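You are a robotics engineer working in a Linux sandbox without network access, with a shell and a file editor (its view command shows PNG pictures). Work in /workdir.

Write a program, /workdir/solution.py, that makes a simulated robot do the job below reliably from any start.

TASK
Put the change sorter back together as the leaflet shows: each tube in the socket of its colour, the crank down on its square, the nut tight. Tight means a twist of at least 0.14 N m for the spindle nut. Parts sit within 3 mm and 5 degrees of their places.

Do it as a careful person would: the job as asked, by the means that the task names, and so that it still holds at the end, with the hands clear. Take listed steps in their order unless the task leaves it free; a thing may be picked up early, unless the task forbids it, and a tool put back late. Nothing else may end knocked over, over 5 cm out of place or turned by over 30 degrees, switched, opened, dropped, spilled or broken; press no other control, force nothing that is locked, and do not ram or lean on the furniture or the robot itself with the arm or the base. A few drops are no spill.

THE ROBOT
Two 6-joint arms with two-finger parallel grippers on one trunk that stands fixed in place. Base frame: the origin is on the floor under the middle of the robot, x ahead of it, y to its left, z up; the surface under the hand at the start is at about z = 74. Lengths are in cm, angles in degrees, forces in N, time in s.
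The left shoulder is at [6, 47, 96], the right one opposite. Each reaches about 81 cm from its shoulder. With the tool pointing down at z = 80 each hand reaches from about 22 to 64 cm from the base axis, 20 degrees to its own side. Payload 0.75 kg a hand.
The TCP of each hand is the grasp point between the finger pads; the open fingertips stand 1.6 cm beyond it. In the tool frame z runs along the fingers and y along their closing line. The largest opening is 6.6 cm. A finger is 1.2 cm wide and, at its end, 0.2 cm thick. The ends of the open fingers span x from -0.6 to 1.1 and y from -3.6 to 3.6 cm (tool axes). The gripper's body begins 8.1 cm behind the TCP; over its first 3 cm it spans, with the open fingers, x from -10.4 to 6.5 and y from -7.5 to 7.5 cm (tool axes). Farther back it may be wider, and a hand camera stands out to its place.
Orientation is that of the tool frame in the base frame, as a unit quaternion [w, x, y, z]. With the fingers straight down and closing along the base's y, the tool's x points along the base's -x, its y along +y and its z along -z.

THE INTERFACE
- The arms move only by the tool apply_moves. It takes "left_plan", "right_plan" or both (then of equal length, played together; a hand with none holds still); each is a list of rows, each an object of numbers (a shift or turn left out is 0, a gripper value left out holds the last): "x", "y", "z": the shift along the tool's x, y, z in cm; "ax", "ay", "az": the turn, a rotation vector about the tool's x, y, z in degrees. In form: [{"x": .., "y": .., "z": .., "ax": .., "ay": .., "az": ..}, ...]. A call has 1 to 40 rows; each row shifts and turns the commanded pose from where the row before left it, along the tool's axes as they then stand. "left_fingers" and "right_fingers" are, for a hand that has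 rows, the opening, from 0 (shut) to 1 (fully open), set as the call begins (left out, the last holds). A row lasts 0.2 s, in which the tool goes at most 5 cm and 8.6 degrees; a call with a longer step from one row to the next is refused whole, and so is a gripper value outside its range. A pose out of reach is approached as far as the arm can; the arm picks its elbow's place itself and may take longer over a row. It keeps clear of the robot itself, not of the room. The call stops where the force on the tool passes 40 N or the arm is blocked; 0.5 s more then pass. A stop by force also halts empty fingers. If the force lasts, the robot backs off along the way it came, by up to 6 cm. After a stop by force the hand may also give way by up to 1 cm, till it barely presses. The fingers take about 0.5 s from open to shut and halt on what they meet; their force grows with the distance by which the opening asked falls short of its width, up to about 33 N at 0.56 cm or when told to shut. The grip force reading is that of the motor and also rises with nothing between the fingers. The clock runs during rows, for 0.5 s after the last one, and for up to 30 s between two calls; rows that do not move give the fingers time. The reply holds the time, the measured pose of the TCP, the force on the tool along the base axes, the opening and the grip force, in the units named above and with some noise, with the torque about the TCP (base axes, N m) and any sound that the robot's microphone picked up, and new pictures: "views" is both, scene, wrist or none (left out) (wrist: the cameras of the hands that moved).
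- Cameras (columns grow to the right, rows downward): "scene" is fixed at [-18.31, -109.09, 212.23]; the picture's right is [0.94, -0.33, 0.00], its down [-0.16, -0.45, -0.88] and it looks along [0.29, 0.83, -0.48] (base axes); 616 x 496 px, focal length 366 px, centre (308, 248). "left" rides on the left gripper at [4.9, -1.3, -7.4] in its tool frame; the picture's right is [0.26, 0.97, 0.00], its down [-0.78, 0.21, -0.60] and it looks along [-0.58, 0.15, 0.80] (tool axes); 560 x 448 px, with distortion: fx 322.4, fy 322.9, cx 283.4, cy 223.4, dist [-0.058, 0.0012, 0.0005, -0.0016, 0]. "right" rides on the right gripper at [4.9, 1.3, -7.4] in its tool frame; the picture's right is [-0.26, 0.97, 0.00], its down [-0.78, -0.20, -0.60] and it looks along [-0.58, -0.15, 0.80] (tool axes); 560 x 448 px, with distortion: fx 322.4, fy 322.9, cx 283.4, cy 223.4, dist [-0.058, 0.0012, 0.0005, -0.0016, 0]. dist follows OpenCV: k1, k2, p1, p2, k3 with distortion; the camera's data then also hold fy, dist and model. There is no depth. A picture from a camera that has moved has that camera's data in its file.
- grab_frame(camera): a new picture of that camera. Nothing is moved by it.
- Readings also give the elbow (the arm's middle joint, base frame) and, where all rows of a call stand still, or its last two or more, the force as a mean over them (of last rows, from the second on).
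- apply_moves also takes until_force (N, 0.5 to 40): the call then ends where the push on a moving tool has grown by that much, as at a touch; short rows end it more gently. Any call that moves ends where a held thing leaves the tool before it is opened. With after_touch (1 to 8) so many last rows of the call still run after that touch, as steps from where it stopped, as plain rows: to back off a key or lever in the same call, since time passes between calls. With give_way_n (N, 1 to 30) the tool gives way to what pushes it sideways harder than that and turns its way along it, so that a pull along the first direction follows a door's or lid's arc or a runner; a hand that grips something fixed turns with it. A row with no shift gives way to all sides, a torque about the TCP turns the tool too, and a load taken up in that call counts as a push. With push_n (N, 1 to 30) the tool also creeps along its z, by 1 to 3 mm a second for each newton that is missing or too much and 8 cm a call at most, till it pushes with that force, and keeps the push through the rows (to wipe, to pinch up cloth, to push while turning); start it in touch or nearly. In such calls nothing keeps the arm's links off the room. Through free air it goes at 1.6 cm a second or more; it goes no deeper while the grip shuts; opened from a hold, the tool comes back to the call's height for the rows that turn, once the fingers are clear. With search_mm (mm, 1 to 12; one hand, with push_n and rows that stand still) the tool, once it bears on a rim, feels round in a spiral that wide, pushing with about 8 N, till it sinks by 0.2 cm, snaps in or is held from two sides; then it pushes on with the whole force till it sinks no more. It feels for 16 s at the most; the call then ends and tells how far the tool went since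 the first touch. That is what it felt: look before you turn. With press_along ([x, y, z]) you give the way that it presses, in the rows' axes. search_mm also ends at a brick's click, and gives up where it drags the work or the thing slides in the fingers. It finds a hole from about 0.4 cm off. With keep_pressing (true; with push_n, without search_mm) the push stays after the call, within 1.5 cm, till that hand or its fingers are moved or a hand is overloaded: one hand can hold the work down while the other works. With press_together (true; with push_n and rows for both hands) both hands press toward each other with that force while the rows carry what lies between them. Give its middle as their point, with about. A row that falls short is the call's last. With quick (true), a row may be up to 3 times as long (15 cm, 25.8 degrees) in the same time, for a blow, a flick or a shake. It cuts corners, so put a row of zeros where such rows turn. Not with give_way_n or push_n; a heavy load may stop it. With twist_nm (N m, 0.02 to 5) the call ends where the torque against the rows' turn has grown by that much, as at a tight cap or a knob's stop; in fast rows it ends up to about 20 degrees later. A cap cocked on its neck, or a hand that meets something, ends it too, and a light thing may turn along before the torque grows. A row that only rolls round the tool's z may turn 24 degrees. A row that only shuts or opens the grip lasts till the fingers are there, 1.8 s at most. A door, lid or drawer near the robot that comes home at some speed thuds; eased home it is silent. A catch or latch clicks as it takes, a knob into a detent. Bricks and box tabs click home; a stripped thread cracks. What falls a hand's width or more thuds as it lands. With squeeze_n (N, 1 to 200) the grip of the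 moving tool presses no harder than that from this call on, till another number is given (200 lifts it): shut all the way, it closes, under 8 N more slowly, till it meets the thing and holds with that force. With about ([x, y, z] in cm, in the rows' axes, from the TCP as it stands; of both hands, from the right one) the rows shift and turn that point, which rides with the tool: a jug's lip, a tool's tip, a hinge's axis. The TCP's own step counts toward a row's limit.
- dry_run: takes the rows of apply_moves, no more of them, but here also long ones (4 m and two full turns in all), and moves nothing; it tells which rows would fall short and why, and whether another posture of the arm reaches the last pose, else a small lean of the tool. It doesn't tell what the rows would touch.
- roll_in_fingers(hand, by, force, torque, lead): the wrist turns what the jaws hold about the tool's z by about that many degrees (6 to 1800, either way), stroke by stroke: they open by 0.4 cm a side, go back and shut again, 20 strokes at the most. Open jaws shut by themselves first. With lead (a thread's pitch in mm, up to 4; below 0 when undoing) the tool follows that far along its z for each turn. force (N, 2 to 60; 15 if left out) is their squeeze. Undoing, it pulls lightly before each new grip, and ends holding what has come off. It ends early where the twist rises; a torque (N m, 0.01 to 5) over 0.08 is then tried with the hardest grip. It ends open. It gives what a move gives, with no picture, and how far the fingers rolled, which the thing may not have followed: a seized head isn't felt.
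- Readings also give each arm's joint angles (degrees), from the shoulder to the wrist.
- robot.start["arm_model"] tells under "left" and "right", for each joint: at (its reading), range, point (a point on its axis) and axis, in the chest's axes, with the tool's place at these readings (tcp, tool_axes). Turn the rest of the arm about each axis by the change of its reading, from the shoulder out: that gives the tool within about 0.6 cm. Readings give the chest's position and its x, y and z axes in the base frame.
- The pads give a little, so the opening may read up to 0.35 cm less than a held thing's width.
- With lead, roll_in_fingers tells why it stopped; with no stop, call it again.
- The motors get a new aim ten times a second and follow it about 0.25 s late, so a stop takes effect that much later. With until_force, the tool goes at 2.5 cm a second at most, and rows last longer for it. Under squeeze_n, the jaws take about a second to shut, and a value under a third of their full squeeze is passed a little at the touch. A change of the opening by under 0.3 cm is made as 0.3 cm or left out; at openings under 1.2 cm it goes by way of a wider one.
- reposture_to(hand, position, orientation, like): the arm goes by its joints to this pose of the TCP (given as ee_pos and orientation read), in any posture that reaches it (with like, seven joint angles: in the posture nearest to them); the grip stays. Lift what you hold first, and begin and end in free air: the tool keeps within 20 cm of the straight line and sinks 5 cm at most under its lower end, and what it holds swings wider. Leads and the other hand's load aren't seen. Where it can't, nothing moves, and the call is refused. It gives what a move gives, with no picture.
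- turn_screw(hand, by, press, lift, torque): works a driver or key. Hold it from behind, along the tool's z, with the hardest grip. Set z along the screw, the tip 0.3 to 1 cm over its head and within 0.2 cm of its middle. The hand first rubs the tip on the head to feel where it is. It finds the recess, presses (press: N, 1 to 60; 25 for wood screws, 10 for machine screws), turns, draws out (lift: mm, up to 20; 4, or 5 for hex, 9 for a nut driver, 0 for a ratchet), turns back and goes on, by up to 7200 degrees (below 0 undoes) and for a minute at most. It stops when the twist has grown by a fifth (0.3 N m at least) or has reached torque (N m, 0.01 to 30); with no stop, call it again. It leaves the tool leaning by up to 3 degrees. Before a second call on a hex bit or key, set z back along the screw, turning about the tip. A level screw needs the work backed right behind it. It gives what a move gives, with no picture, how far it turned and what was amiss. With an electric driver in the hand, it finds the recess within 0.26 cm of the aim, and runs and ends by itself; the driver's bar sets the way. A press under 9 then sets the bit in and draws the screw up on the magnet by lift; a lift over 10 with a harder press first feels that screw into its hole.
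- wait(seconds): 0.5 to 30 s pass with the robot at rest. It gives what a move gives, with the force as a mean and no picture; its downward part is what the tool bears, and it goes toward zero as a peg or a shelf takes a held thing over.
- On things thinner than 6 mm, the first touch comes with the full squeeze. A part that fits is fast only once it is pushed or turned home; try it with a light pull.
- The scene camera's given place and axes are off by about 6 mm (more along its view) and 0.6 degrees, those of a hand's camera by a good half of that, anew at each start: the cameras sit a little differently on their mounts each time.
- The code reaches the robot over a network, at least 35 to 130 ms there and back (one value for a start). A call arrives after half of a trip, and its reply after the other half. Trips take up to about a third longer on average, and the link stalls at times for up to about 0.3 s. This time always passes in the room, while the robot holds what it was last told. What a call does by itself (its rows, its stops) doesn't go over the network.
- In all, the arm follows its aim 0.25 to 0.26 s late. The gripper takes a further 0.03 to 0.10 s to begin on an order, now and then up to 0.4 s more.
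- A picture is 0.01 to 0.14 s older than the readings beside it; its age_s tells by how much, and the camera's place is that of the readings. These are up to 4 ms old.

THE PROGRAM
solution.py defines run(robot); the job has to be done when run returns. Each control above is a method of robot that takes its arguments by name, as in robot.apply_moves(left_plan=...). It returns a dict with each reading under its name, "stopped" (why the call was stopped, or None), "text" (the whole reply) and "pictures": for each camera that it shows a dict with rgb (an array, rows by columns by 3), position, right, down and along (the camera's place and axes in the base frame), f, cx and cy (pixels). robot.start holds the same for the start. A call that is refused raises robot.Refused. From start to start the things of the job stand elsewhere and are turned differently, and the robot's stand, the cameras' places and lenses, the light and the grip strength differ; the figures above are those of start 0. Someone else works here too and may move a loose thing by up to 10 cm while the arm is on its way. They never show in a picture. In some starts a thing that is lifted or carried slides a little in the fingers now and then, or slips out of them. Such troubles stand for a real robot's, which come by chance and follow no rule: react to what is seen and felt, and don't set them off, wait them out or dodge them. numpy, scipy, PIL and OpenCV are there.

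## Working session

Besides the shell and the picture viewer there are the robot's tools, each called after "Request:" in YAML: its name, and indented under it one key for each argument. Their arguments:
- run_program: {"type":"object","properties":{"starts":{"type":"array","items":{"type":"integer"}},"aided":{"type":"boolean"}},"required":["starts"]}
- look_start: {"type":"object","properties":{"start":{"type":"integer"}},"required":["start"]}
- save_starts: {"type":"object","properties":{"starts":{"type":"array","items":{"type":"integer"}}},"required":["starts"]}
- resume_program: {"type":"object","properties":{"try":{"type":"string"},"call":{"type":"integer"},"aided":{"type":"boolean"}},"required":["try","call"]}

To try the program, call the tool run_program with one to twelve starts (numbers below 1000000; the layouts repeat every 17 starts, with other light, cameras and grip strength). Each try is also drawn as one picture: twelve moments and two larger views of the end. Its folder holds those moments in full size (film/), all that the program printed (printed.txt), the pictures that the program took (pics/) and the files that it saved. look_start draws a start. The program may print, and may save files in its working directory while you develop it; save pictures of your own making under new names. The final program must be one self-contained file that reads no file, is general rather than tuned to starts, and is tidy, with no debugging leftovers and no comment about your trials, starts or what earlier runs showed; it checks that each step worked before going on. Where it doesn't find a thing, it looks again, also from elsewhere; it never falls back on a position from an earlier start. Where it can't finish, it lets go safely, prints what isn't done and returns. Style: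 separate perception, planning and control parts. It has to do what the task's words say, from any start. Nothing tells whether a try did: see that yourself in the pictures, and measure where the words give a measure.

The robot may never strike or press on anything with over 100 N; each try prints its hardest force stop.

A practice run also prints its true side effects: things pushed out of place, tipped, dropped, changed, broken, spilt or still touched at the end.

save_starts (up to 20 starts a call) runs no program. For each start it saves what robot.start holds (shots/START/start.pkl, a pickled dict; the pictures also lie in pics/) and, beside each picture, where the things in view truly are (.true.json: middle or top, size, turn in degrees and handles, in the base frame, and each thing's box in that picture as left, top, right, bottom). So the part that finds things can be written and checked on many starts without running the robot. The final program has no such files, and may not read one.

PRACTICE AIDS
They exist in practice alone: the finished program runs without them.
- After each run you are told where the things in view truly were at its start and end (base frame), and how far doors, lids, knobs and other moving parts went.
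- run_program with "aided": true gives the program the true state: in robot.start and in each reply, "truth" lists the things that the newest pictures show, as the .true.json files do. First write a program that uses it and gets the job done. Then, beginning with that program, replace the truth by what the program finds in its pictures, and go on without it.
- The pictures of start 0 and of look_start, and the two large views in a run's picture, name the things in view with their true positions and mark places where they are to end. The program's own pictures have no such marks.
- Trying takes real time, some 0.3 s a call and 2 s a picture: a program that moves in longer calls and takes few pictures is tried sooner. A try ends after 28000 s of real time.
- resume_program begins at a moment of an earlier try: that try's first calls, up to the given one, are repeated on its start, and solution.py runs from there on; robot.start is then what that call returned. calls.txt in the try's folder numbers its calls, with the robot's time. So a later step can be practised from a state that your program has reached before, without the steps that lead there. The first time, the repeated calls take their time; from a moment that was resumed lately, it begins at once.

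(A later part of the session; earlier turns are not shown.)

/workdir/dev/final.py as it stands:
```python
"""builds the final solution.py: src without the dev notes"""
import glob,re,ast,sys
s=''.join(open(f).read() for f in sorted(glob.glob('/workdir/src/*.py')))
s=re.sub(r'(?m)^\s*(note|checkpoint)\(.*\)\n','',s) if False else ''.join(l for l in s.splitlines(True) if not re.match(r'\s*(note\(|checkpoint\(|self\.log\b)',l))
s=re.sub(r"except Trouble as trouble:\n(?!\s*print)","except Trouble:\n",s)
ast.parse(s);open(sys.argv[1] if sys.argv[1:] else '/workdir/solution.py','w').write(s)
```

```bash
cd /workdir; cat src/g_workbench.py src/h_delivery.py
```

```text
# =============================================================================
# Control: both arms, with their cameras, among the parts
# =============================================================================

class Workbench:
    """Looks, and moves either hand clear of everything that is known to be on the table."""

    LEAFLET = Shape(9, Box((70, 100), (-60, 18), (0, 27), GLASS))
    CALIBRATION_LOOKS, SURVEY_VIEWS = 8, 36

    def __init__(self, robot):
        self.robot = robot
        self.world = World(robot.start)
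        self.vision = Vision(self.world, robot.start)
        self.arms = {hand: Arm(robot, hand, self.world.read) for hand in HANDS}
        self.random = np.random.default_rng(1)
        self.looks = 0
        self.front = -np.inf    # the least x to which the table is known to reach
        self.wary = True        # whether to keep above wherever a missing part might stand

    def held(self, hand):
        return [name for name in self.world.parts() if self.world.holders[name] == hand]

    def missing(self):
        return [name for name in PARTS if not self.world.knows(name)]

    def obstacles(self, hand=None, without=(), ahead=()):
        """What may be in the way of a hand, with the postures ahead of the other; with no hand, the things alone."""
        world, table = self.world, self.world.pose('table')
        bodies = [(PARTS[name].shape, world.pose(name)) for name in world.parts()
                  if name not in without and world.holders[name] != hand]
        bodies += [(self.LEAFLET, table), (PLINTH, np.eye(4))]
        if self.missing() and self.wary:
            height = max(PARTS[name].shape.high[2] for name in self.missing()) + 0.5
            bodies.append((Shape(9, Box((17, 95), (-70, 70), (0, height), GLASS)), table))
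            bodies += [(Shape(9, Box(*zip(PARTS[name].shape.low, PARTS[name].shape.high), GLASS)), pose)
                       for name, pose in self.vision.last_poses.items() if name in self.missing()]
        balls = None
        if hand:
            other = OTHER_HAND[hand]
            postures = np.vstack([world.joints[other], *ahead])
            centres, radii = world.linkages[other].balls(postures, hand_balls(world.openings[other], coarse=True))
            balls = np.concatenate(centres), np.tile(radii, len(postures))
        return Obstacles(table[2, 3], bodies, balls, self.front)

    def carried(self, hand, opening=None):
        """Balls, in the tool's axes, that cover a hand and what it holds."""
        balls = [hand_balls(max(opening or 0, self.world.openings[hand]))]
        for name in self.held(hand):
            points = transform(self.world.pose(name, hand), PARTS[name].shape.samples)
            balls.append(np.c_[points, np.full(len(points), 0.2)])
        return np.vstack(balls)

    def look(self, *hands):
        """Takes and reads pictures; returns the names of the parts that were seen."""
        reply = self.robot.apply_moves(views='wrist', **{hand + '_plan': [{}] for hand in hands})
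        for arm in self.arms.values():
            arm.note(reply)
        for name in self.held('left') + self.held('right'):
            self.world.loosen(name, self.world.play(name, 0.04))
        self.pictures = [self.vision.develop(hand, reply['pictures'][hand]) for hand in hands]
        self.looks += 1
        if self.looks <= self.CALIBRATION_LOOKS:
            for picture in self.pictures:
                self.vision.calibrate(picture)
        return self.vision.update(self.pictures)

    def make_way(self, hand, postures):
        """Sends the other arm to rest if it is near any of these postures."""
        if self.crowded(hand, postures):
            self.rest(OTHER_HAND[hand])

    def crowded(self, hand, joints):
        other_arm = Obstacles(0, [], self.obstacles(hand).balls)
        return other_arm.arm_clearance(self.world.linkages[hand], joints, self.carried(hand)).min() < 1.0

    def travel(self, hand, goal, opening=None, yield_way=True):
        """Takes an arm round the obstacles to these joint angles; tells if there was a way."""
        arm, linkage = self.arms[hand], self.world.linkages[hand]
        route = None
        if not self.crowded(hand, goal):
            route = plan_route(linkage, arm.joints, goal, self.carried(hand, opening), self.obstacles(hand))
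        if route is None:
            return yield_way and self.rest(OTHER_HAND[hand]) and self.travel(hand, goal, opening, False)
        path = []
        for leg, (first, second) in enumerate(zip([arm.joints, *route], route)):
            if np.abs(second - first).max() > 0.01:
                line = linkage.line(first, second, 2.2 if leg in (0, len(route) - 1) else 4.2, 7.4)
                path += [(first + line[0]) / 2, *line[:-1], (np.vstack([first, line])[-2] + second) / 2, second]
        fingers = {} if opening is None or self.held(hand) else {hand + '_fingers': opening / FULL_OPENING}
        arm.follow(path or [goal], **fingers)
        return True

    def rest(self, hand):
        return self.travel(hand, resting_joints(self.world.linkages[hand]), yield_way=False)

    def line_to(self, hand, pose, step):
        """Joint angles that take a tool straight to a pose."""
        start = self.world.pose(hand)
        twist = pose_twist(inverse(start) @ pose)
        count = int(np.max(np.divide(gap(start, pose), [step, 3 * step]))) + 1
        return self.reach(hand, np.array([start @ twist_pose(twist * (i + 1) / count) for i in range(count)]))

    def reach(self, hand, tools, tolerance=0.4):
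        """Joint angles that bring a tool this near to each of the poses."""
        linkage = self.world.linkages[hand]
        path = np.clip(linkage.solve(tools, JOINT_LOW[2]), JOINT_LOW - 4, JOINT_HIGH + 1)
        if np.linalg.norm((linkage.tool(path) - tools)[..., :3, 3], axis=-1).max() > tolerance:
            raise Trouble(f'the {hand} hand cannot reach far enough')
        return path

    def back_off(self, hand):
        """Draws a hand back along its fingers, or as nearly so as it can."""
        tools = self.world.pose(hand) @ shift(z=-np.arange(1, APPROACH + 0.1))
        self.arms[hand].follow(self.reach(hand, tools, np.inf))

    def glide(self, hand, pose, step=1.5, **options):
        self.arms[hand].follow(self.line_to(hand, pose, step), **options)

    def settle(self, hand, pose, tolerance, point=(0, 0, 0), tries=3):
        """Glides to a pose, and corrects until a point of the tool is near enough its place."""
        for _ in range(tries):
            self.glide(hand, pose)
            if gap(pose @ shift(*point), self.world.pose(hand) @ shift(*point))[0] < tolerance:
                break

    def view(self, hand, points, weights, style, across=None, opening=FULL_OPENING, ahead=()):
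        """Brings a hand's camera to where it sees the points; tells if it got there."""
        here = self.arms[hand].joints
        views = plan_view(self.world.linkages[hand], here, self.vision.lenses[hand],
                          points, weights, style, self.obstacles(hand, ahead=ahead), self.random, across)
        return any(np.allclose(joints, here) or self.travel(hand, joints, opening, False) for joints in views)

    def points_on(self, name, count):
        points = transform(self.world.pose(name), PARTS[name].shape.samples)
        return points[::len(points) // count + 1]

    def inspect(self, hand, name, style=CLOSE_VIEW):
        """Looks closely at a part; tells if it was seen."""
        points = self.points_on(name, 80)
        return self.view(hand, points, np.ones(len(points)), style) and name in self.look(hand)

    def coverage(self, picture, spots):
        """How well, from 0 to 1, a picture would show a part that stood on each of the spots."""
        camera = self.world.pose(picture.hand + ' camera')
        local = transform(inverse(camera), np.array([spots, spots + [0, 0, 5]]))
        ranges = np.linalg.norm(local[0], axis=1)
        return (picture.lens.sees(local, picture.cover, 25).all(0) * np.minimum(45 / ranges, 1) ** 2
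                * (camera[2, 3] - spots[:, 2] > 0.66 * ranges) * ~self.obstacles().hides(spots, camera[:3, 3]))

    def lose_missed(self):
        """Gives up the places of parts that are no longer seen there; of a holder before what it holds."""
        world, vision = self.world, self.vision
        for name in world.parts():
            if (world.knows(name) and vision.misses[name] >= 2 and name not in vision.fitted
                    and world.holders[name] not in HANDS):
                vision.lose(name)

    def survey(self, least_views=0):
        """Looks over the table from changing places until every part on it is accounted for."""
        spots = TABLE_SPOTS + [0, 0, TABLE_LEVEL + 1.5]
        spots = spots[self.LEAFLET.distance(TABLE_SPOTS) > 0]
        coverage = np.zeros(len(spots))
        for count in range(self.SURVEY_VIEWS):
            self.lose_missed()
            if count >= least_views and not self.missing():
                return
            points, weights, style, across = spots, 0.3 ** coverage, SURVEY_VIEW, None
            for name, pose in self.vision.last_poses.items():
                if name in self.missing():
                    weights = np.where(np.linalg.norm(spots[:, :2] - pose[:2, 3], axis=1) < 14,
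                                       13 * 0.3 ** coverage, weights)
            for search in list(self.vision.searches.values())[:count % 9 < 6 and self.world.knows('base')]:
                points = transform(self.world.pose('table'), search.likely_places(200))
                weights, style = np.ones(len(points)), SEARCH_VIEW
                across = self.world.pose(self.pictures[0].hand + ' camera')[:3, 3]
            shares = {hand: weights * np.interp(points[:, 1] * SIDE[hand], [-16, 0], [1e-6, 1]) for hand in HANDS}
            if count % 3 == 0:
                hand = max(HANDS, key=lambda hand: shares[hand].sum() / (5 if self.held(hand) else 1))
                self.rest(OTHER_HAND[hand])
            self.view(hand, points, shares[hand], style, across, FULL_OPENING - 1.2 * (count % 2))
            self.look(hand)
            coverage += self.coverage(self.pictures[0], spots)
            if points is spots:
                coverage += 0.15 * shares[hand] / shares[hand].max()
        raise Defeat('not found: ' + ', '.join(self.missing()))


# =============================================================================
# Control: setting a part into its seat
# =============================================================================

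def grasp_on(world, name):
    """The grasp by which a part is now held."""
    hand = world.holders[name]
    return Grasp(world.pose(hand, name), world.openings[hand], FULL_OPENING, 0)


class Station:
    """A hand at work on a part over its seat, with the other camera watching. Heights count from the seat."""

    def __init__(self, bench, name, seat, grasps):
        """Chooses the best of each hand's grasps, and of the seat's equal places."""
        self.bench, self.world, self.name, self.seat = bench, bench.world, name, seat
        choices = []
        for hand, options in grasps.items():
            costs, spans = seat_costs(self.world.linkages[hand], options, self.world.pose(seat.host), seat,
                                      bench.obstacles(without=[name]), leeway=0.3)
            choices += [(costs[i, j], hand, options[i], spans[i, j], j) for i, j in enumerate(costs.argmin(1))]
        self.cost, self.hand, self.grasp, self.span, index = min(choices, key=lambda choice: choice[0] + choice[2].cost)
        self.place = equivalents(seat.pose, seat.turns)[index]
        self.arm, self.linkage = bench.arms[self.hand], self.world.linkages[self.hand]
        self.cameras = (self.hand,) if seat.host == 'table' else HANDS
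        note('station', name, seat.host, self.hand, self.cost, self.span)

    def frame(self):
        return self.world.pose(self.seat.host) @ self.place

    def grip(self):
        """The pose of the tool in the part's frame."""
        return self.grasp.pose

    def tool_at(self, height, aside=np.eye(4)):
        """The pose of the tool that holds the part at this height, and so far from over its place."""
        return self.frame() @ shift(z=height) @ aside @ self.seat.stance @ self.grip()

    def offset(self):
        """The part's pose, seen from its place."""
        return inverse(self.frame()) @ self.world.pose(self.name) @ inverse(self.seat.stance)

    def height(self):
        return self.offset()[2, 3]

    def ahead(self):
        """Postures that the arm is going to take."""
        low = self.tool_at(self.seat.slide, turn('z', -np.arange(0, self.span + 1, 15)))
        return self.linkage.solve(np.array([self.tool_at(rise_over(self.seat)), *low, *(low @ shift(z=-APPROACH))]))

    def watch(self):
        """Brings the other camera to where it sees the seat and the part, most of all its outer ends."""
        if self.seat.host == 'table':
            return
        own, base = PARTS[self.name].shape.samples, self.bench.points_on('base', 90)
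        radii = np.linalg.norm(own[:, :2], axis=1)
        own = own[self.bench.random.choice(len(own), 50, p=radii ** 8 / (radii ** 8).sum())]
        own = transform(self.frame() @ shift(z=self.seat.ledges[-1].height + 0.5), own)
        nearness = 1 / (3 + np.linalg.norm(base - self.frame()[:3, 3], axis=1)) ** 2
        weights = np.r_[np.full(len(own), 1 / len(own)), nearness / nearness.sum()]
        self.bench.view(OTHER_HAND[self.hand], np.vstack([own, base]), weights, SIDE_VIEW,
                        self.world.pose(self.hand + ' camera')[:3, 3], ahead=self.ahead())

    def look(self, slide):
        """Looks at the part and the base, which a slide of that length may have nudged."""
        self.world.loosen('base', on_table(slide / 3, slide))
        self.bench.look(*self.cameras)
        if self.bench.vision.misses['base'] >= 2:
            raise Trouble('the base is not where it was')


class Delivery(Station):
    """Takes a held part to a seat and sets it in."""

    # The way onto a ledge: the share of the lead, the height over it, the share of the tilt, the press in N.
    LANDING = [(1, 0.2, 1, 0), (1, 0, 1, 0), (0.3, -0.05, 1, 0.4), (-0.3, -0.1, 1, 0.7),
               (-1.2, -0.15, 1, 0.9), (-0.6, -0.2, 0.5, 0.9), (0, -0.3, 0, 0.8)]
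    LEAD = 0.17
    TRIES = 8

    def __init__(self, bench, name, seat):
        super().__init__(bench, name, seat, {bench.world.holders[name]: [grasp_on(bench.world, name)]})

    def grip(self):
        return self.world.pose(self.hand, self.name)

    def is_past(self, ledge):
        corners = transform(self.offset(), np.pad(ledge.corners, [(0, 0), (0, 1)]))
        return corners[:, 2].max() < ledge.height - 0.25

    def look(self, slide):
        """Looks at the part, which may have slid that far in the fingers."""
        self.world.loosen(self.name, self.world.play(self.name, slide, slide / 4))
        super().look(slide)

    def pressing(self, tool, force):
        """Joint angles at which the tool presses the part down with this force."""
        joints = self.bench.reach(self.hand, tool)
        return joints + force * self.linkage.bend(joints, self.world.pose(self.name)[:3, 3])

    def approach(self):
        """Carries the part over its seat and brings the other camera to watch."""
        bench, hover = self.bench, rise_over(self.seat)
        stops = self.linkage.solve(np.array([self.tool_at(hover + rise) for rise in np.arange(HOVER, 11)]))
        room = bench.obstacles(without=[self.name]).arm_clearance(self.linkage, stops, bench.carried(self.hand))
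        bench.make_way(self.hand, self.ahead())
        best = (np.minimum(room, OPEN_ROOM + 0.3) - 9 * (joint_margin(stops) < 0)).argmax()
        if not bench.travel(self.hand, stops[best]):
            raise Trouble(f'no way to the seat of the {self.name}')
        self.watch()
        self.look(0.1)
        bench.glide(self.hand, self.tool_at(hover))
        self.look(0.03)

    def lower(self, height):
        """Lets the part down along its guides, a stretch at a time."""
        while self.height() > height + 2.4:
            before = self.height()
            self.bench.glide(self.hand, self.tool_at(max(before - 2.4, height + 1.0)), 0.5, learn=False)
            self.look(0.08)
            note('lower', self.name, pose_twist(self.offset()))
            if self.height() > before - 0.3:
                raise Trouble(f'the {self.name} jams')

    def land(self, ledge):
        """Feels the part past a ledge: its low edge goes in first and is drawn against its side."""
        bench, turns = self.bench, self.seat.turns
        ways = turn('z', np.arange(turns / 2, 360, turns))[:, :3, 0]
        outward = ways[(ways @ inverse(self.frame())[:3] @ np.r_[SHOULDER[self.hand], 1]).argmin()] * (ledge.tilt != 0)
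        for attempt in range(self.TRIES):
            stray = twist_pose(bench.random.normal(size=6) * min(attempt, 4) * [0.035, 0.035, 0, 0, 0, 0.006])

            def tool(lead, rise, tilt):
                turning = tilt * ledge.tilt * np.cross(outward, [0, 0, 1]) + [0, 0, lead * ledge.swing * (-1) ** attempt]
                aside = twist_pose(np.r_[lead * self.LEAD * outward, np.radians(turning)])
                return self.tool_at(ledge.height + rise, stray @ aside)

            bench.settle(self.hand, tool(1, 0.5, 1), 0.15, self.world.pose(self.name, self.hand)[:3, 3], 2)
            note('aimed', self.name, pose_twist(self.offset()))
            self.arm.follow([self.pressing(tool(*row[:3]), row[3]) for row in self.LANDING], learn=False)
            self.look(0.08)
            note('landed', self.name, attempt, pose_twist(self.offset()), self.height() - ledge.height, self.is_past(ledge))
            if self.is_past(ledge):
                return
            self.rise_to(ledge.height + 0.8)
            self.look(0.05)
        raise Trouble(f'the {self.name} does not go in')

    def insert(self):
        """Takes the part past each ledge and down to its seat."""
        for ledge in self.seat.ledges:
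            if not self.is_past(ledge):
                self.lower(ledge.height)
                self.land(ledge)
        self.lower(self.seat.slide)
        home = self.tool_at(min(self.seat.slide, self.height()))
        self.arm.follow([*self.bench.line_to(self.hand, home, 0.5), self.pressing(home, 0.6)], learn=False)
        note('home', self.name, pose_twist(self.offset()))
        if self.seat.thread:
            self.start_thread()

    def start_thread(self):
        """Gives the nut a first stroke, pressing it down, and tries with a light pull whether it has caught."""
        self.arm.shut(8)
        turns = turn('z', -np.linspace(0, self.span, int(self.span / 4)))
        self.arm.follow([self.pressing(tool, 1.5) for tool in self.tool_at(0, turns)], learn=False)
        sunk = self.height() < -0.35
        self.bench.glide(self.hand, self.tool_at(0.8, turns[-1]), 0.4, learn=False)
        self.look(0.15)
        note('pulled', pose_twist(self.offset()), sunk)
        if self.is_past(self.seat.ledges[0]):
            return self.bench.glide(self.hand, self.tool_at(self.height(), turns[-1]), learn=False)
        if sunk:        # the nut slides over the thread only when it is upside down
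            self.rise_to(rise_over(self.seat))
            over = about(PARTS[self.name].shape.centre, turn('x', 180))
            self.world.put(self.name, self.hand, self.world.pose(self.name, self.hand) @ over, covariance(0.1, 2))
        raise Trouble('the thread has not caught')

    def release(self):
        """Lets go of the part and draws the hand back."""
        self.place = self.place @ turn('z', yaw_of(self.offset()))
        self.arm.set_fingers(release_opening(self.arm.opening) + 0.2)
        self.expect(max(self.height(), 0))
        self.bench.back_off(self.hand)

    def expect(self, drop=0.0):
        """Takes it that the part has gone into its place from this height."""
        if self.seat.host == 'table':
            tilt = lean_of(self.seat.stance)
            pose = self.place @ self.seat.stance if tilt > FALLEN else self.place
            self.world.put(self.name, 'table', pose, on_table(0.3 + min(tilt / 50, 1), 3 + min(tilt / 5, 10), pose))
        else:
            self.world.put(self.name, self.seat.host, self.place,
                           covariance((0.05, 0.05, 0.12 + drop / 3), (0.8, 0.8, 2)))
        self.bench.vision.misses[self.name] = 0

    def rise_to(self, height):
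        rise = max(height - self.height(), 0.5)
        self.bench.glide(self.hand, shift(z=rise) @ self.world.pose(self.hand), 0.6, learn=False)
```

```bash
cd /workdir; cat src/i_tightening.py src/j_assembly.py
```

```text
# =============================================================================
# Control: turning the nut and the crank
# =============================================================================

class Turning(Station):
    """A hand that turns a part about the spindle. Angles count clockwise from where its stroke starts."""

    OPENING, HEADROOM = 4.2, 0.1

    def tools(self, angles, lift=0.0):
        """Poses of the tool on the part, at these angles."""
        return self.tool_at(self.height() + self.HEADROOM + lift, turn('z', -np.asarray(angles)))

    def look(self, slide):
        """Looks at the part, which may have gone down that far, and at what may have turned with it."""
        self.world.loosen(self.name, covariance((0, 0, slide), 0))
        self.world.loosen('disc', covariance(0, (0, 0, 5)))
        self.world.loosen('base', on_table(0.2, 2))
        super().look(slide)
        if self.bench.vision.misses[self.name] >= 2:
            raise Trouble(f'the {self.name} is not on the spindle')

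    def approach(self):
        """Brings the open fingers round the part."""
        bench = self.bench
        bench.make_way(self.hand, self.ahead())
        if not bench.travel(self.hand, self.linkage.solve(self.tools(0) @ shift(z=-APPROACH)), self.OPENING):
            raise Trouble(f'no way to the {self.name}')
        self.watch()
        self.look(0.2)
        bench.glide(self.hand, self.tools(0) @ shift(z=-2.5))
        self.look(0.1)
        bench.glide(self.hand, self.tools(0), 0.8, learn=False)

    def take_hold(self, squeeze):
        """Shuts the fingers at the start of the stroke, until they are found to be on the part."""
        for _ in range(3):
            if gap(self.world.pose(self.hand), self.tools(0))[0] > 0.25:
                self.bench.glide(self.hand, self.tools(0), learn=False)
            self.arm.shut(squeeze)
            if -0.35 < self.arm.opening - self.grasp.width < 0.15:
                return
            note('missed', self.name, self.arm.opening)
            self.arm.set_fingers(self.OPENING)
            self.bench.glide(self.hand, self.tools(0, 1.5), 0.5)
            self.look(0.2)
        raise Trouble(f'the fingers miss the {self.name}')


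class Centring(Turning):
    """Turns the crank by its knob to the middle of its play on the square."""

    OPENING, SQUEEZE = 3.4, 6

    def __init__(self, bench):
        seat = Seat('base', bench.world.pose('crank', 'base'), 360, [Ledge(0)])
        super().__init__(bench, 'crank', seat, dict.fromkeys(HANDS, KNOB_GRASPS))
        if np.isinf(self.cost):
            raise Trouble('no hand can turn the crank')

    def turn_to(self, angle):
        """Swings the hand to this angle; returns the one at which the crank is then seen."""
        self.bench.glide(self.hand, self.tools(angle), 0.5, learn=False)
        self.look(0)
        note('crank', angle, -yaw_of(self.offset()))
        return -yaw_of(self.offset())

    def run(self):
        """Takes up the play, so that the disc turns along, and goes back by half of it."""
        self.approach()
        self.take_hold(self.SQUEEZE)
        angle, excess = 2 * CRANK_PLAY, CRANK_PLAY / 2
        middle = self.turn_to(angle) - excess
        for _ in range(3):
            if abs(excess) > 1.5:
                angle -= excess
                excess = self.turn_to(angle) - middle
        self.arm.set_fingers(self.OPENING)
        self.bench.back_off(self.hand)


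class Tightening(Turning):
    """Turns the nut down in strokes. The pads slip on it, so that the squeeze limits the twist."""

    LIGHT_SQUEEZE, FIRM_SQUEEZES = 3, (18, 20, 24, 24, HARDEST, HARDEST, HARDEST)
    WANTED_TWIST, LEAST_TWIST = 0.23, 0.18      # N m, over what the arm's friction gives
    ROUNDS = 40

    def __init__(self, bench):
        super().__init__(bench, 'nut', SEATS['nut'], dict.fromkeys(HANDS, PARTS['nut'].grasps))
        if np.isinf(self.cost):
            raise Defeat('no hand can turn the nut')
        self.stages = np.arange(8, min(self.span, 56) + 1, 8)
        self.idle_twist = None

    def remaining(self):
        """How far the nut still has to go down."""
        return self.height() + self.seat.thread

    def sweep(self, end, lift=0.0, **options):
        """Swings the hand about the spindle to this angle of the stroke; tells if nothing stopped it."""
        start = self.span / 2 - yaw_of(self.grip() @ inverse(self.tools(self.span / 2))
                                       @ self.world.pose(self.hand) @ inverse(self.grip()))
        step = np.interp(180 - lean_of(self.grip()), [0, 45], [7.5, 5])
        angles = np.linspace(start, end, int(abs(end - start) / step) + 2)[1:]
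        path = self.bench.reach(self.hand, self.tools(angles, lift * (angles != end)))
        try:
            self.arm.follow(path, **options)
        except Trouble:
            return False
        return True

    def swing_back(self):
        """Opens the fingers and takes them back to the start of the stroke."""
        self.arm.set_fingers(self.OPENING)
        if not self.sweep(0, 0.25):
            note('swing back stopped')
            self.look(0.2)
            self.sweep(0, 0.25)

    def run_down(self):
        """Gives the nut up to a turn with a light squeeze; tells if it is still free to go on.

        Near the end the strokes are short, since pads that slip far on a stopped nut roll off it.
        """
        before = self.remaining()
        span, wanted = (self.span, before - 0.07) if before > 0.14 else (min(self.span, 70), before + 0.08)
        advance = THREAD_PITCH * span / 360
        count = int(np.clip(wanted / advance, 2, 400 / span))
        for index in range(count):
            self.take_hold(self.LIGHT_SQUEEZE)
            held = self.sweep(span, learn=False, relax=False) and self.arm.opening > self.grasp.width - 0.35
            self.swing_back()
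            note('stroke', held)
            if not held or (count - index) % 2:
                self.look(0.1)
        return self.remaining() > 0.02 and before - self.remaining() > 0.3 * count * advance

    def feel_centre(self):
        """Takes it that a firm squeeze has drawn the nut midway between the pads."""
        held = self.world.pose('nut', self.hand)
        across = adjoint(held)[1]
        miss = transform(held, PARTS['nut'].shape.centre[None])[0, 1]
        note('centre', miss)
        self.world.loosen('base', on_table(0.1, 0.3))
        self.world.observe(self.hand, 'nut', shift(y=-miss) @ held, np.outer(across, across) / 0.04 ** 2)

    def twists(self, idle=0.0):
        """Turns the hand stage by stage until its twist is enough, and back; returns the twist at each stage."""
        twists = []
        for angle in self.stages:
            if max(twists, default=0) >= self.WANTED_TWIST or not self.sweep(angle, learn=False, relax=False):
                break
            twists.append(self.arm.twist() - idle)
        note('twists', np.array([*twists, 0, 0][:9] if len(twists) == 6 else twists), idle)
        self.swing_back()
        return twists or [0]

    def firm_stroke(self, squeeze):
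        """One short stroke with a firm squeeze; returns the greatest twist that the nut took."""
        if self.idle_twist is None:
            self.idle_twist = np.median(self.twists())
        self.take_hold(squeeze)
        self.feel_centre()
        twist = max(self.twists(self.idle_twist))
        self.look(0.15)
        if self.bench.vision.misses['base']:
            raise Trouble('the base has turned with the nut')
        return twist

    def run(self):
        """Runs the nut down with a light squeeze, and squeezes harder each time it goes no further."""
        self.approach()
        twists, free = [], True
        for _ in range(self.ROUNDS):
            if free:
                free = self.run_down()
            else:
                twists.append(self.firm_stroke(self.FIRM_SQUEEZES[len(twists)]))
                free = twists[-1] < self.LEAST_TWIST
                if free and self.remaining() > 0.1:
                    twists = []
            note('strokes', free, self.remaining(), np.array(twists))
            if sum(twist >= self.WANTED_TWIST for twist in twists) >= 2 or len(twists) == len(self.FIRM_SQUEEZES):
                break
        self.bench.back_off(self.hand)
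        if self.remaining() > 0.2 or max(twists, default=0) < self.LEAST_TWIST:
            raise Trouble('the nut is not tight')


# =============================================================================
# Control: the steps of the job
# =============================================================================

class Assembly:
    """Takes each part to its seat, in the leaflet's order."""

    ATTEMPTS = 14
    SHIELD_TIPS = np.arange(-48, 49, 6)

    def __init__(self, bench):
        self.bench, self.world = bench, bench.world

    def prepare(self):
        for arm in self.bench.arms.values():
            arm.take_over()
        self.bench.look(*HANDS)
        self.bench.survey(least_views=6)
        self.bench.front = min(self.bench.points_on(name, 200)[:, 0].min() for name in PARTS)

    def is_seated(self, name, seat):
        """Whether a part is, as last seen, down on a seat all round."""
        if not (self.world.knows(name) and self.world.knows(seat.host)) or self.world.holders[name] in HANDS:
            return False
        part, offset = PARTS[name], inverse(seat.pose) @ self.world.pose(name, seat.host)
        offset = shift(z=np.clip(-offset[2, 3], 0, seat.thread)) @ offset
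        level = part.key[1][2]
        points = [(0, 0, level), *product(*zip(part.shape.low[:2], part.shape.high[:2]), [level])]
        moves = transform(offset, np.array(points)) - points
        return (np.abs(moves[:, 2]).max() < 0.4 and np.linalg.norm(moves[0]) < 0.5
                and abs(wrap(yaw_of(offset), seat.turns)) < 10)

    def plan(self, name):
        """The transfer that takes a part to its seat, or nearer to it."""
        bench, world, seat = self.bench, self.world, SEATS[name]
        part, pose, obstacles = PARTS[name], world.pose(name), bench.obstacles(without=[name])
        linkages, fallen = world.linkages.values(), lean_of(pose) > FALLEN
        any_way = part._replace(grasps=[*part.grasps, *part.righting.grasps])
        if name == 'disc':
            seat = looking_ahead(linkages, world.pose(seat.host), seat, PARTS['crank'], SEATS['crank'])
        task = pose, world.pose(seat.host), seat, obstacles
        if name == 'shield':
            task = linkages, any_way if fallen else part, *task, self.SHIELD_TIPS
            direct = plan_transfer(*task)
            return direct if direct.cost < 25 else cheapest([direct, plan_passing(*task)])
        direct = plan_transfer(linkages, part, *task)
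        if direct.cost < 9 and not fallen:
            return direct
        detour = NO_TRANSFER if fallen else plan_relay(linkages, part, *task, bench.random)
        if detour.hand is None and (fallen or direct.hand is None):
            detour = plan_righting(linkages, any_way, pose, obstacles, bench.random)
        return detour if detour.cost + 3 * (not fallen) < direct.cost else direct

    def pick(self, name, transfer):
        """Takes hold of a part and lifts it clear."""
        bench, world, hand, grasp = self.bench, self.world, transfer.hand, transfer.grasp
        arm, linkage, holder = bench.arms[hand], world.linkages[hand], world.holders[name]
        tipped = lean_of(transfer.offset) > 1
        note('pick', name, hand, transfer.cost, 'lean %.0f tip %.0f' % (180 - lean_of(grasp.pose), lean_of(transfer.offset)), transfer.seat.host)

        def taken():
            return world.pose(name) @ transfer.offset

        def tool(back):
            return taken() @ grasp.pose @ shift(z=-back)

        postures = linkage.solve(np.array([tool(APPROACH), tool(0)]))
        if holder not in HANDS:
            bench.make_way(hand, postures)
        if not bench.travel(hand, postures[0], grasp.opening, holder not in HANDS):
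            raise Trouble(f'no way to the {name}')
        if name not in bench.look(hand):
            bench.vision.misses[name] += 1
            raise Trouble(f'the {name} is not where it was')
        if np.isinf(station_costs(linkage, [grasp], taken()[None], LIFT, bench.obstacles(without=[name]), leeway=0.2)):
            raise Trouble(f'the {name} has been moved')
        bench.glide(hand, tool(3.5))
        bench.look(hand)
        if bench.vision.misses[name]:
            raise Trouble(f'the {name} is not where it was')
        bench.settle(hand, tool(1.0), 0.15, tries=2)
        bench.glide(hand, tool(0), 0.4, learn=False)
        miss = pose_twist(inverse(world.pose(hand)) @ tool(0)) * [1, 0, 1, 0, 1, 0]
        if tipped:
            if lean_of(world.pose(name)) > FALLEN:
                arm.shut(10)
            pivoting = np.maximum((world.pose(name) - taken())[:3, 3], [-np.inf, -np.inf, 0])
            bench.glide(hand, shift(*pivoting) @ tool(0), 0.5, learn=False)
        arm.shut()
        note('grip', name, arm.opening, grasp.width, miss)
        if not max(grasp.width - 0.6, 0.08) < arm.opening < grasp.width + 0.35:
            bench.vision.misses[name] += 1
            raise Trouble(f'the fingers missed the {name}')
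        world.put(name, hand, twist_pose(miss) @ inverse(grasp.pose), 0)
        pivot = adjoint(shift(*grasp.pose[:3, 3]))
        world.loosen(name, world.play(name, 0.15, 0.04) + pivot @ covariance(0, (0, 0, PARTS[name].swivel)) @ pivot.T)
        if holder in HANDS:
            bench.arms[holder].set_fingers(grasp.opening)
            bench.back_off(holder)
        else:
            lift = world.pose(name) @ shift(z=LIFT) @ inverse(world.pose(name)) if tipped else shift(z=LIFT)
            bench.glide(hand, lift @ world.pose(hand), 1.0)
        bench.look(hand)

    def pass_on(self, name, meeting, transfer):
        """Holds a part out at this pose, where the other hand takes it."""
        giver = self.world.holders[name]
        if not self.bench.travel(giver, self.world.linkages[giver].solve(meeting @ self.world.pose(giver, name))):
            raise Trouble(f'no way to pass the {name} on')
        self.bench.look(giver)
        self.pick(name, transfer)

    def deliver(self, name, seat):
        """Takes a held part to a seat; if its grasp is no good for that, back to the table."""
        delivery = Delivery(self.bench, name, seat)
        if np.isinf(delivery.cost):
            delivery = Delivery(self.bench, name, self.parking(name))
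        delivery.approach()
        checkpoint('hover ' + name)
        try:
            delivery.insert()
        except Trouble as trouble:
            note('trouble in seat', trouble)
            if self.grips(delivery.hand, name):
                delivery.rise_to(rise_over(delivery.seat))
                raise
        delivery.release()
        self.confirm(delivery)

    def confirm(self, delivery):
        """Looks, if need be from several sides, whether a part has gone into its place."""
        bench, name = self.bench, delivery.name
        seen = name in bench.look(*delivery.cameras)
        for hand in (delivery.hand, OTHER_HAND[delivery.hand], delivery.hand):
            note('released', name, seen, pose_twist(delivery.offset()), self.is_seated(name, delivery.seat))
            if seen and (delivery.seat.host == 'table' or self.is_seated(name, delivery.seat)):
                return
            delivery.expect(0.5)
            seen = bench.inspect(hand, name)
        if not seen:
            bench.vision.lose(name)

    def parking(self, name):
        """A seat where a held part can be left."""
        if name == 'shield':
            return STAND_SEAT
        part, obstacles = PARTS[name], self.bench.obstacles(without=[name])
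        seats = table_seats(part, (*part.righting.tilts, *part.righting.sides), obstacles, self.bench.random, 20)
        parked = plan_set_down(self.world.linkages[self.world.holders[name]], grasp_on(self.world, name), seats, obstacles)
        if np.isinf(parked.cost):
            raise Trouble(f'no room to set the {name} down')
        return parked.seat

    def grips(self, hand, name):
        thinnest = min(grasp.width for grasp in (*PARTS[name].grasps, *PARTS[name].righting.grasps))
        return self.bench.arms[hand].opening > max(thinnest - 0.6, 0.08)

    def recover(self):
        """Brings the hands, and what is known of them, back to a safe state."""
        bench, world = self.bench, self.world
        for hand, arm in bench.arms.items():
            arm.hold()
            for name in bench.held(hand):
                if not self.grips(hand, name):
                    bench.vision.lose(name)
            room = bench.obstacles().arm_clearance(world.linkages[hand], arm.joints, bench.carried(hand))
            if room < 1.5 and not bench.held(hand):
                arm.set_fingers(min(arm.opening + 1.0, FULL_OPENING))
                bench.back_off(hand)

    def fit(self, name):
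        bench, world, seat = self.bench, self.world, SEATS[name]
        for attempt in range(self.ATTEMPTS):
            try:
                bench.survey()
                if self.is_seated(name, SEATS[name]):
                    world.hand_over(name, SEATS[name].host, 0)
                    if SEATS[name].thread:
                        Tightening(bench).run()
                    bench.vision.fitted[name] = world.pose(name, 'base')
                    return
                if world.holders[name] not in HANDS:
                    transfer = self.plan(name)
                    if transfer.hand is None:
                        raise Defeat(f'no grasp for the {name}')
                    seat = transfer.seat
                    self.pick(name, transfer)
                    if transfer.passing:
                        self.pass_on(name, *transfer.passing)
                self.deliver(name, seat)
            except Trouble as trouble:
                note('trouble', trouble)
                self.recover()
        raise Defeat(f'the {name} could not be fitted')

    def centre_crank(self):
        """Puts the crank square on the disc again if it has been turned since it was fitted."""
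        turned = yaw_of(inverse(self.bench.vision.fitted['crank']) @ self.world.pose('crank', 'base'))
        note('crank turned', turned)
        for _ in range(3 if abs(turned) > 2 else 0):
            try:
                self.bench.survey()
                return Centring(self.bench).run()
            except Trouble as trouble:
                print(f'While centring the crank: {trouble}.')
                self.recover()

    def withdraw(self):
        """Sets down what the hands still hold, and takes them clear of the work."""
        self.bench.wary = False
        for _ in range(3):
            try:
                self.recover()
                for hand in HANDS:
                    for name in self.bench.held(hand):
                        self.deliver(name, self.parking(name))
                if all([self.bench.rest(hand) for hand in HANDS]):
                    return
            except Trouble as trouble:
                print(f'While clearing the hands: {trouble}.')

    def run(self):
        """Does the job as far as it can; returns the parts that are not fitted."""
        pending = list(SEATS)
        try:
            self.prepare()
            checkpoint('surveyed')
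            for name in SEATS:
                self.fit(name)
                pending.remove(name)
                checkpoint('done ' + name)
            self.centre_crank()
            for hand in HANDS:
                self.bench.inspect(hand, 'base')
        except (Trouble, Defeat) as reason:
            print(f'Stopped: {reason}.')
        self.withdraw()
        return [name for name, seat in SEATS.items()
                if name in pending or self.bench.vision.misses[name] > 2 or not self.is_seated(name, seat)]


def run(robot):
    undone = Assembly(Workbench(robot)).run()
    print('Not done: ' + ', '.join(undone) + '.' if undone else 'The change sorter is together and its nut is tight.')
```

```bash
cd /workdir; cat dev/e22.py; cat dev/rec.py; cat dev/sm.sh; cat dev/t_plan.py; cat dev/sub.py
```

```text
# dev: full job with made-up drops for start numbers 100..299; goes on after a tube, shield or rail fails
import re as _re
_S=int(_re.search(r'start(\d+)',_os.getcwd()).group(1))
_rng=np.random.default_rng(_S);_drops={};_skip=set()
if 100<=_S<300:
    for _n in SEATS:
        if _rng.random()<(0.35 if 'tube' in _n else 0.65):
            _u=_rng.random();_drops[_n]=5 if _u<.3 else 7+int(_rng.integers(4,12)) if _u<.9 else 7+int(_rng.integers(12,25))
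_send0=Arm._send
def _send(self,rows,**o):
    held=_G['job'].bench.held(self.hand) if 'job' in _G else []
    if held and held[0] in _drops and len(rows)>3:
        name=held[0];d=_drops[name]
        if d>=len(rows): _drops[name]-=len(rows)
        else:
            del _drops[name]
            _send0(self,rows[:max(d,1)],**o)
            self.note(self.robot.apply_moves(**{self.hand+'_plan':[{}],self.hand+'_fingers':min((self.opening+1.0)/6.6,1)}))
            self.take_over();self.shut();note('DROP',name,_G['job'].world.pose(name)[:3,3],self.opening)
            raise Trouble('made-up drop')
    _send0(self,rows,**o)
Arm._send=_send
_missing0=Workbench.missing
Workbench.missing=lambda s:[n for n in _missing0(s) if n not in _skip]
_fit0=Assembly.fit
def _fit(self,name):
    try: _fit0(self,name)
    except Defeat as e:
        note('DEFEAT',name,e)
        if not (100<=_S<300) or name in('bowl','disc','crank','nut'): raise
        _skip.add(name);self.bench.vision.searches.pop(name,None);self.bench.vision.last_poses.pop(name,None)
Assembly.fit=_fit
RESUME={332:('038_start332',307,['nut'],[])}
def run(robot):
    try:
        if robot.start['clock']>5:
            r,n,todo,lost=RESUME[_S];_drops.clear()
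            j=begin(robot,(r,n));j.bench.vision.searches={}
            for a in j.bench.arms.values(): a.take_over()
            j.recover()
            try:
                for n in todo: j.fit(n);checkpoint('done '+n)
                j.bench.vision.fitted['crank']=j.bench.vision.fitted['crank']@turn('z',30);j.centre_crank()
            except (Trouble,Defeat) as e: note('TROUBLE',e)
            j.withdraw()
        else:
            j=begin(robot);note('drops',_drops);note('UNDONE',j.run())
    except Exception: note(_tb.format_exc())

# ---- dev only: recorder, checkpoints
import pickle as _pk, time as _tm, os as _os, glob as _gl, traceback as _tb, copy as _cp
np.set_printoptions(precision=2,suppress=True,linewidth=200)
class Rec:
    def __init__(s,robot):
        s._r=robot;s.Refused=robot.Refused;s.start=robot.start;s.n=0;s.f=open('rec.pkl','wb');s.t0=_tm.time();s._put('start',{},robot.start)
    def _put(s,name,kw,r):
        r=dict(r);s.clock=r.get('clock',0);s.last=r
        if r.get('pictures'): r['pictures']={k:{**v,'rgb':cv2.imencode('.png',v['rgb'],[cv2.IMWRITE_PNG_COMPRESSION,1])[1]} for k,v in r['pictures'].items()}
        _pk.dump((name,kw,r,_tm.time()-s.t0),s.f);s.f.flush()
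    def note(s,tag,x): _pk.dump(('note',tag,x,_tm.time()-s.t0),s.f);s.f.flush()
    def __getattr__(s,name):
        def call(**kw):
            s.n+=1;r=getattr(s._r,name)(**kw);s._put(name,kw,r);return r
        return call
_G={}
def _fmt(x):
    if isinstance(x,np.ndarray) and x.shape==(6,): return '[%.2f %.2f %.2f | %.1f %.1f %.1f]'%(*x[:3],*np.degrees(x[3:]))
    return '%.2f'%x if isinstance(x,float) else str(x)
def note(*a):
    r=_G['robot'];open('log.txt','a').write('%3d %4.0f '%(r.n,r.clock)+' '.join(map(_fmt,a))+'\n')
def _plain(o,skip=()):
    return {k:v for k,v in o.__dict__.items() if k not in skip}
def _state():
    j=_G['job'];b=j.bench;w=b.world
    return dict(world=_plain(w,['linkages']),errors={h:w.linkages[h].errors for h in HANDS},vision=_plain(b.vision,['world','lenses','log','searches']),
      lenses={h:_plain(b.vision.lenses[h]) for h in HANDS},arms={h:_plain(b.arms[h],['robot','on_reply','nominal','reply']) for h in HANDS},
      bench=_plain(b,['robot','world','vision','arms','pictures']),job=_plain(j,['bench','world']))
def _restore(robot,S):
    class R0: pass
    r0=R0();r0.start=dict(robot.start);r0.start['pictures']={h:dict(f=1,cx=1,cy=1,rgb=np.zeros((2,2,3))) for h in HANDS}
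    b=Workbench(r0);j=Assembly(b);b.robot=robot;w=b.world;w.__dict__.update(S['world']);b.vision.__dict__.update(S['vision']);b.__dict__.update(S['bench']);j.__dict__.update(S['job'])
    for h in HANDS: w.linkages[h].errors=S['errors'][h];b.vision.lenses[h].__dict__.update(S['lenses'][h]);b.arms[h].__dict__.update(S['arms'][h]);b.arms[h].robot=robot
    if isinstance(b.vision.fitted,set): b.vision.fitted={n:w.pose(n,'base') for n in b.vision.fitted}
    return j
def checkpoint(tag):
    r=_G['robot'];_pk.dump(_state(),open('cp_%d.pkl'%r.n,'wb'));note('CHECKPOINT',tag)
_look0=Workbench.look
def _look(self,*hands):
    self.vision.log=[];r=_look0(self,*hands);rb=_G['robot'];w=self.world
    rb.note('look',dict(n=rb.n,state=_state(),log=[(h,n,tuple(s)) for h,n,s in self.vision.log]))
    open('looks.txt','a').write('%3d '%rb.n+' '.join('%s:%s %.2f/%.2f/%.2f%s'%(h[0],n[:4],s.shown,s.edges,s.colours,'' if is_good(s) else '!') for h,n,s in self.vision.log)+'\n')
    return r
Workbench.look=_look
def begin(robot,resume=None):
    robot=_G['robot']=Rec(robot)
    if resume:
        robot.n=resume[1];j=_restore(robot,_pk.load(open(_gl.glob('/workdir/runs/%s*'%resume[0])[0]+'/cp_%d.pkl'%resume[1],'rb')))
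    else: j=Assembly(Workbench(robot))
    _G['job']=j;return j
#!/bin/sh
# usage: sm.sh runprefix : notable lines of each log
for d in /workdir/runs/$1*; do echo "== $d $(tail -1 $d/log.txt | cut -c1-100)"; grep -E "rouble|TROUBLE|lose|False|Error|table|twists|cut short" $d/log.txt | cut -c1-130; done
from lib import *
# usage: t_plan.py shift seeds... : the planner on the layouts, the base moved by up to shift
LK=[Linkage(h) for h in HANDS]
class Wd:
    linkages=dict(zip(HANDS,LK))
    def pose(s,n): return s.W[n]
class B:
    random=np.random.default_rng(0);world=Wd()
    def obstacles(s,without): return Obstacles(74,[(PARTS[k].shape,T) for k,T in s.world.W.items() if k not in without]+[(Workbench.LEAFLET,shift(z=74)),(PLINTH,np.eye(4))],None,s.front)
def setup(s,mv):
    W=layout(s);W.pop('leaflet',None);rng=np.random.default_rng(s);b=B();b.world.W=W
    b.front=min(transform(T,PARTS[n].shape.samples)[:,0].min() for n,T in W.items())
    for _ in range(200 if mv else 0):
        a=rng.uniform(0,7);r=rng.uniform(.6,1)*mv;T=shift(r*np.cos(a),r*np.sin(a))@W['base']@turn('z',rng.uniform(-10,10));P=transform(T,PARTS['base'].shape.samples)
        if Obstacles(0,b.obstacles(['base']).bodies).clearance(P,0)>1 and P[:,0].min()>b.front-2: W['base']=T;break
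    return b,W,Assembly(b)
if __name__=='__main__':
  mv=float(sys.argv[1])
  for s in map(int,sys.argv[2:]):
    b,W,job=setup(s,mv);line='%2d (%.0f %.0f) f%.0f '%(s,*W['base'][:2,3],b.front);t0=time.time()
    for n,seat in SEATS.items():
        tag=''
        for k in range(4):
            p=job.plan(n)
            if p.hand is None or p.seat.host!='table': break
            tag+='R%s(%.0f,%.0f) '%(p.hand[0],*p.seat.pose[:2,3]);W[n]=shift(z=74)@p.seat.pose
        tg=equivalents(W[seat.host]@seat.pose,seat.turns);W[n]=tg[0 if p.hand is None or p.passing or p.seat.host=='table' else seat_costs(Linkage(p.hand),[p.grasp],W[seat.host],p.seat,b.obstacles([n]))[0].argmin()]
        if p.hand is None or p.seat.host=='table': line+='| %s %sNONE!!! '%(n[:3],tag);continue
        line+='| %s %s%s%s %.0f '%(n[:3],tag,p.hand[0],'P' if p.passing else '',p.cost)
    print(line,'%.0fs'%(time.time()-t0),flush=True)
def sub(p,*pairs):
    p='/workdir/src/'+p if '/' not in p else p
    s=open(p).read()
    for a,b in pairs:
        assert s.count(a)==1,(p,a,s.count(a))
        s=s.replace(a,b)
    open(p,'w').write(s)
```

```bash
cd /workdir; python3 dev/final.py /tmp/final.py; wc -l /tmp/final.py; awk 'length>120{print FILENAME": "FNR": "length}' src/*.py | while read l; do echo $l; done; echo; awk 'length>120{print FNR": "$0}' /tmp/final.py
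```

```text
2575 /tmp/final.py
src/b_parts.py: 116: 121
src/c_robot.py: 75: 126
src/d_world.py: 213: 123
src/f_control.py: 57: 124
src/h_delivery.py: 136: 121
src/h_delivery.py: 144: 124
src/j_assembly.py: 61: 145
src/j_assembly.py: 151: 123

339:               fan(shift(0, 2.4 * side, height / 2) @ turn('x', -90 * side), range(-45, 46, 15), height, height + 2, 0.6)]
497:         return np.vstack([np.c_[finger_corners(opening, np.array([0.8, -2, -5])).mean(2).reshape(-1, 3), [0.9, 1.8, 2.5] * 2],
1046:         return np.c_[self.random.normal(self.focus[:2], 4.5, (count, 2)), self.random.uniform(1, self.focus[2] + 2, count)]
1710:             self.lags[joint] = np.clip(self.lags[joint] + gain * np.clip(miss[joint], -1, 1), -self.MOST_LAG, self.MOST_LAG)
2094:                 turning = tilt * ledge.tilt * np.cross(outward, [0, 0, 1]) + [0, 0, lead * ledge.swing * (-1) ** attempt]
2484:         parked = plan_set_down(self.world.linkages[self.world.holders[name]], grasp_on(self.world, name), seats, obstacles)
```

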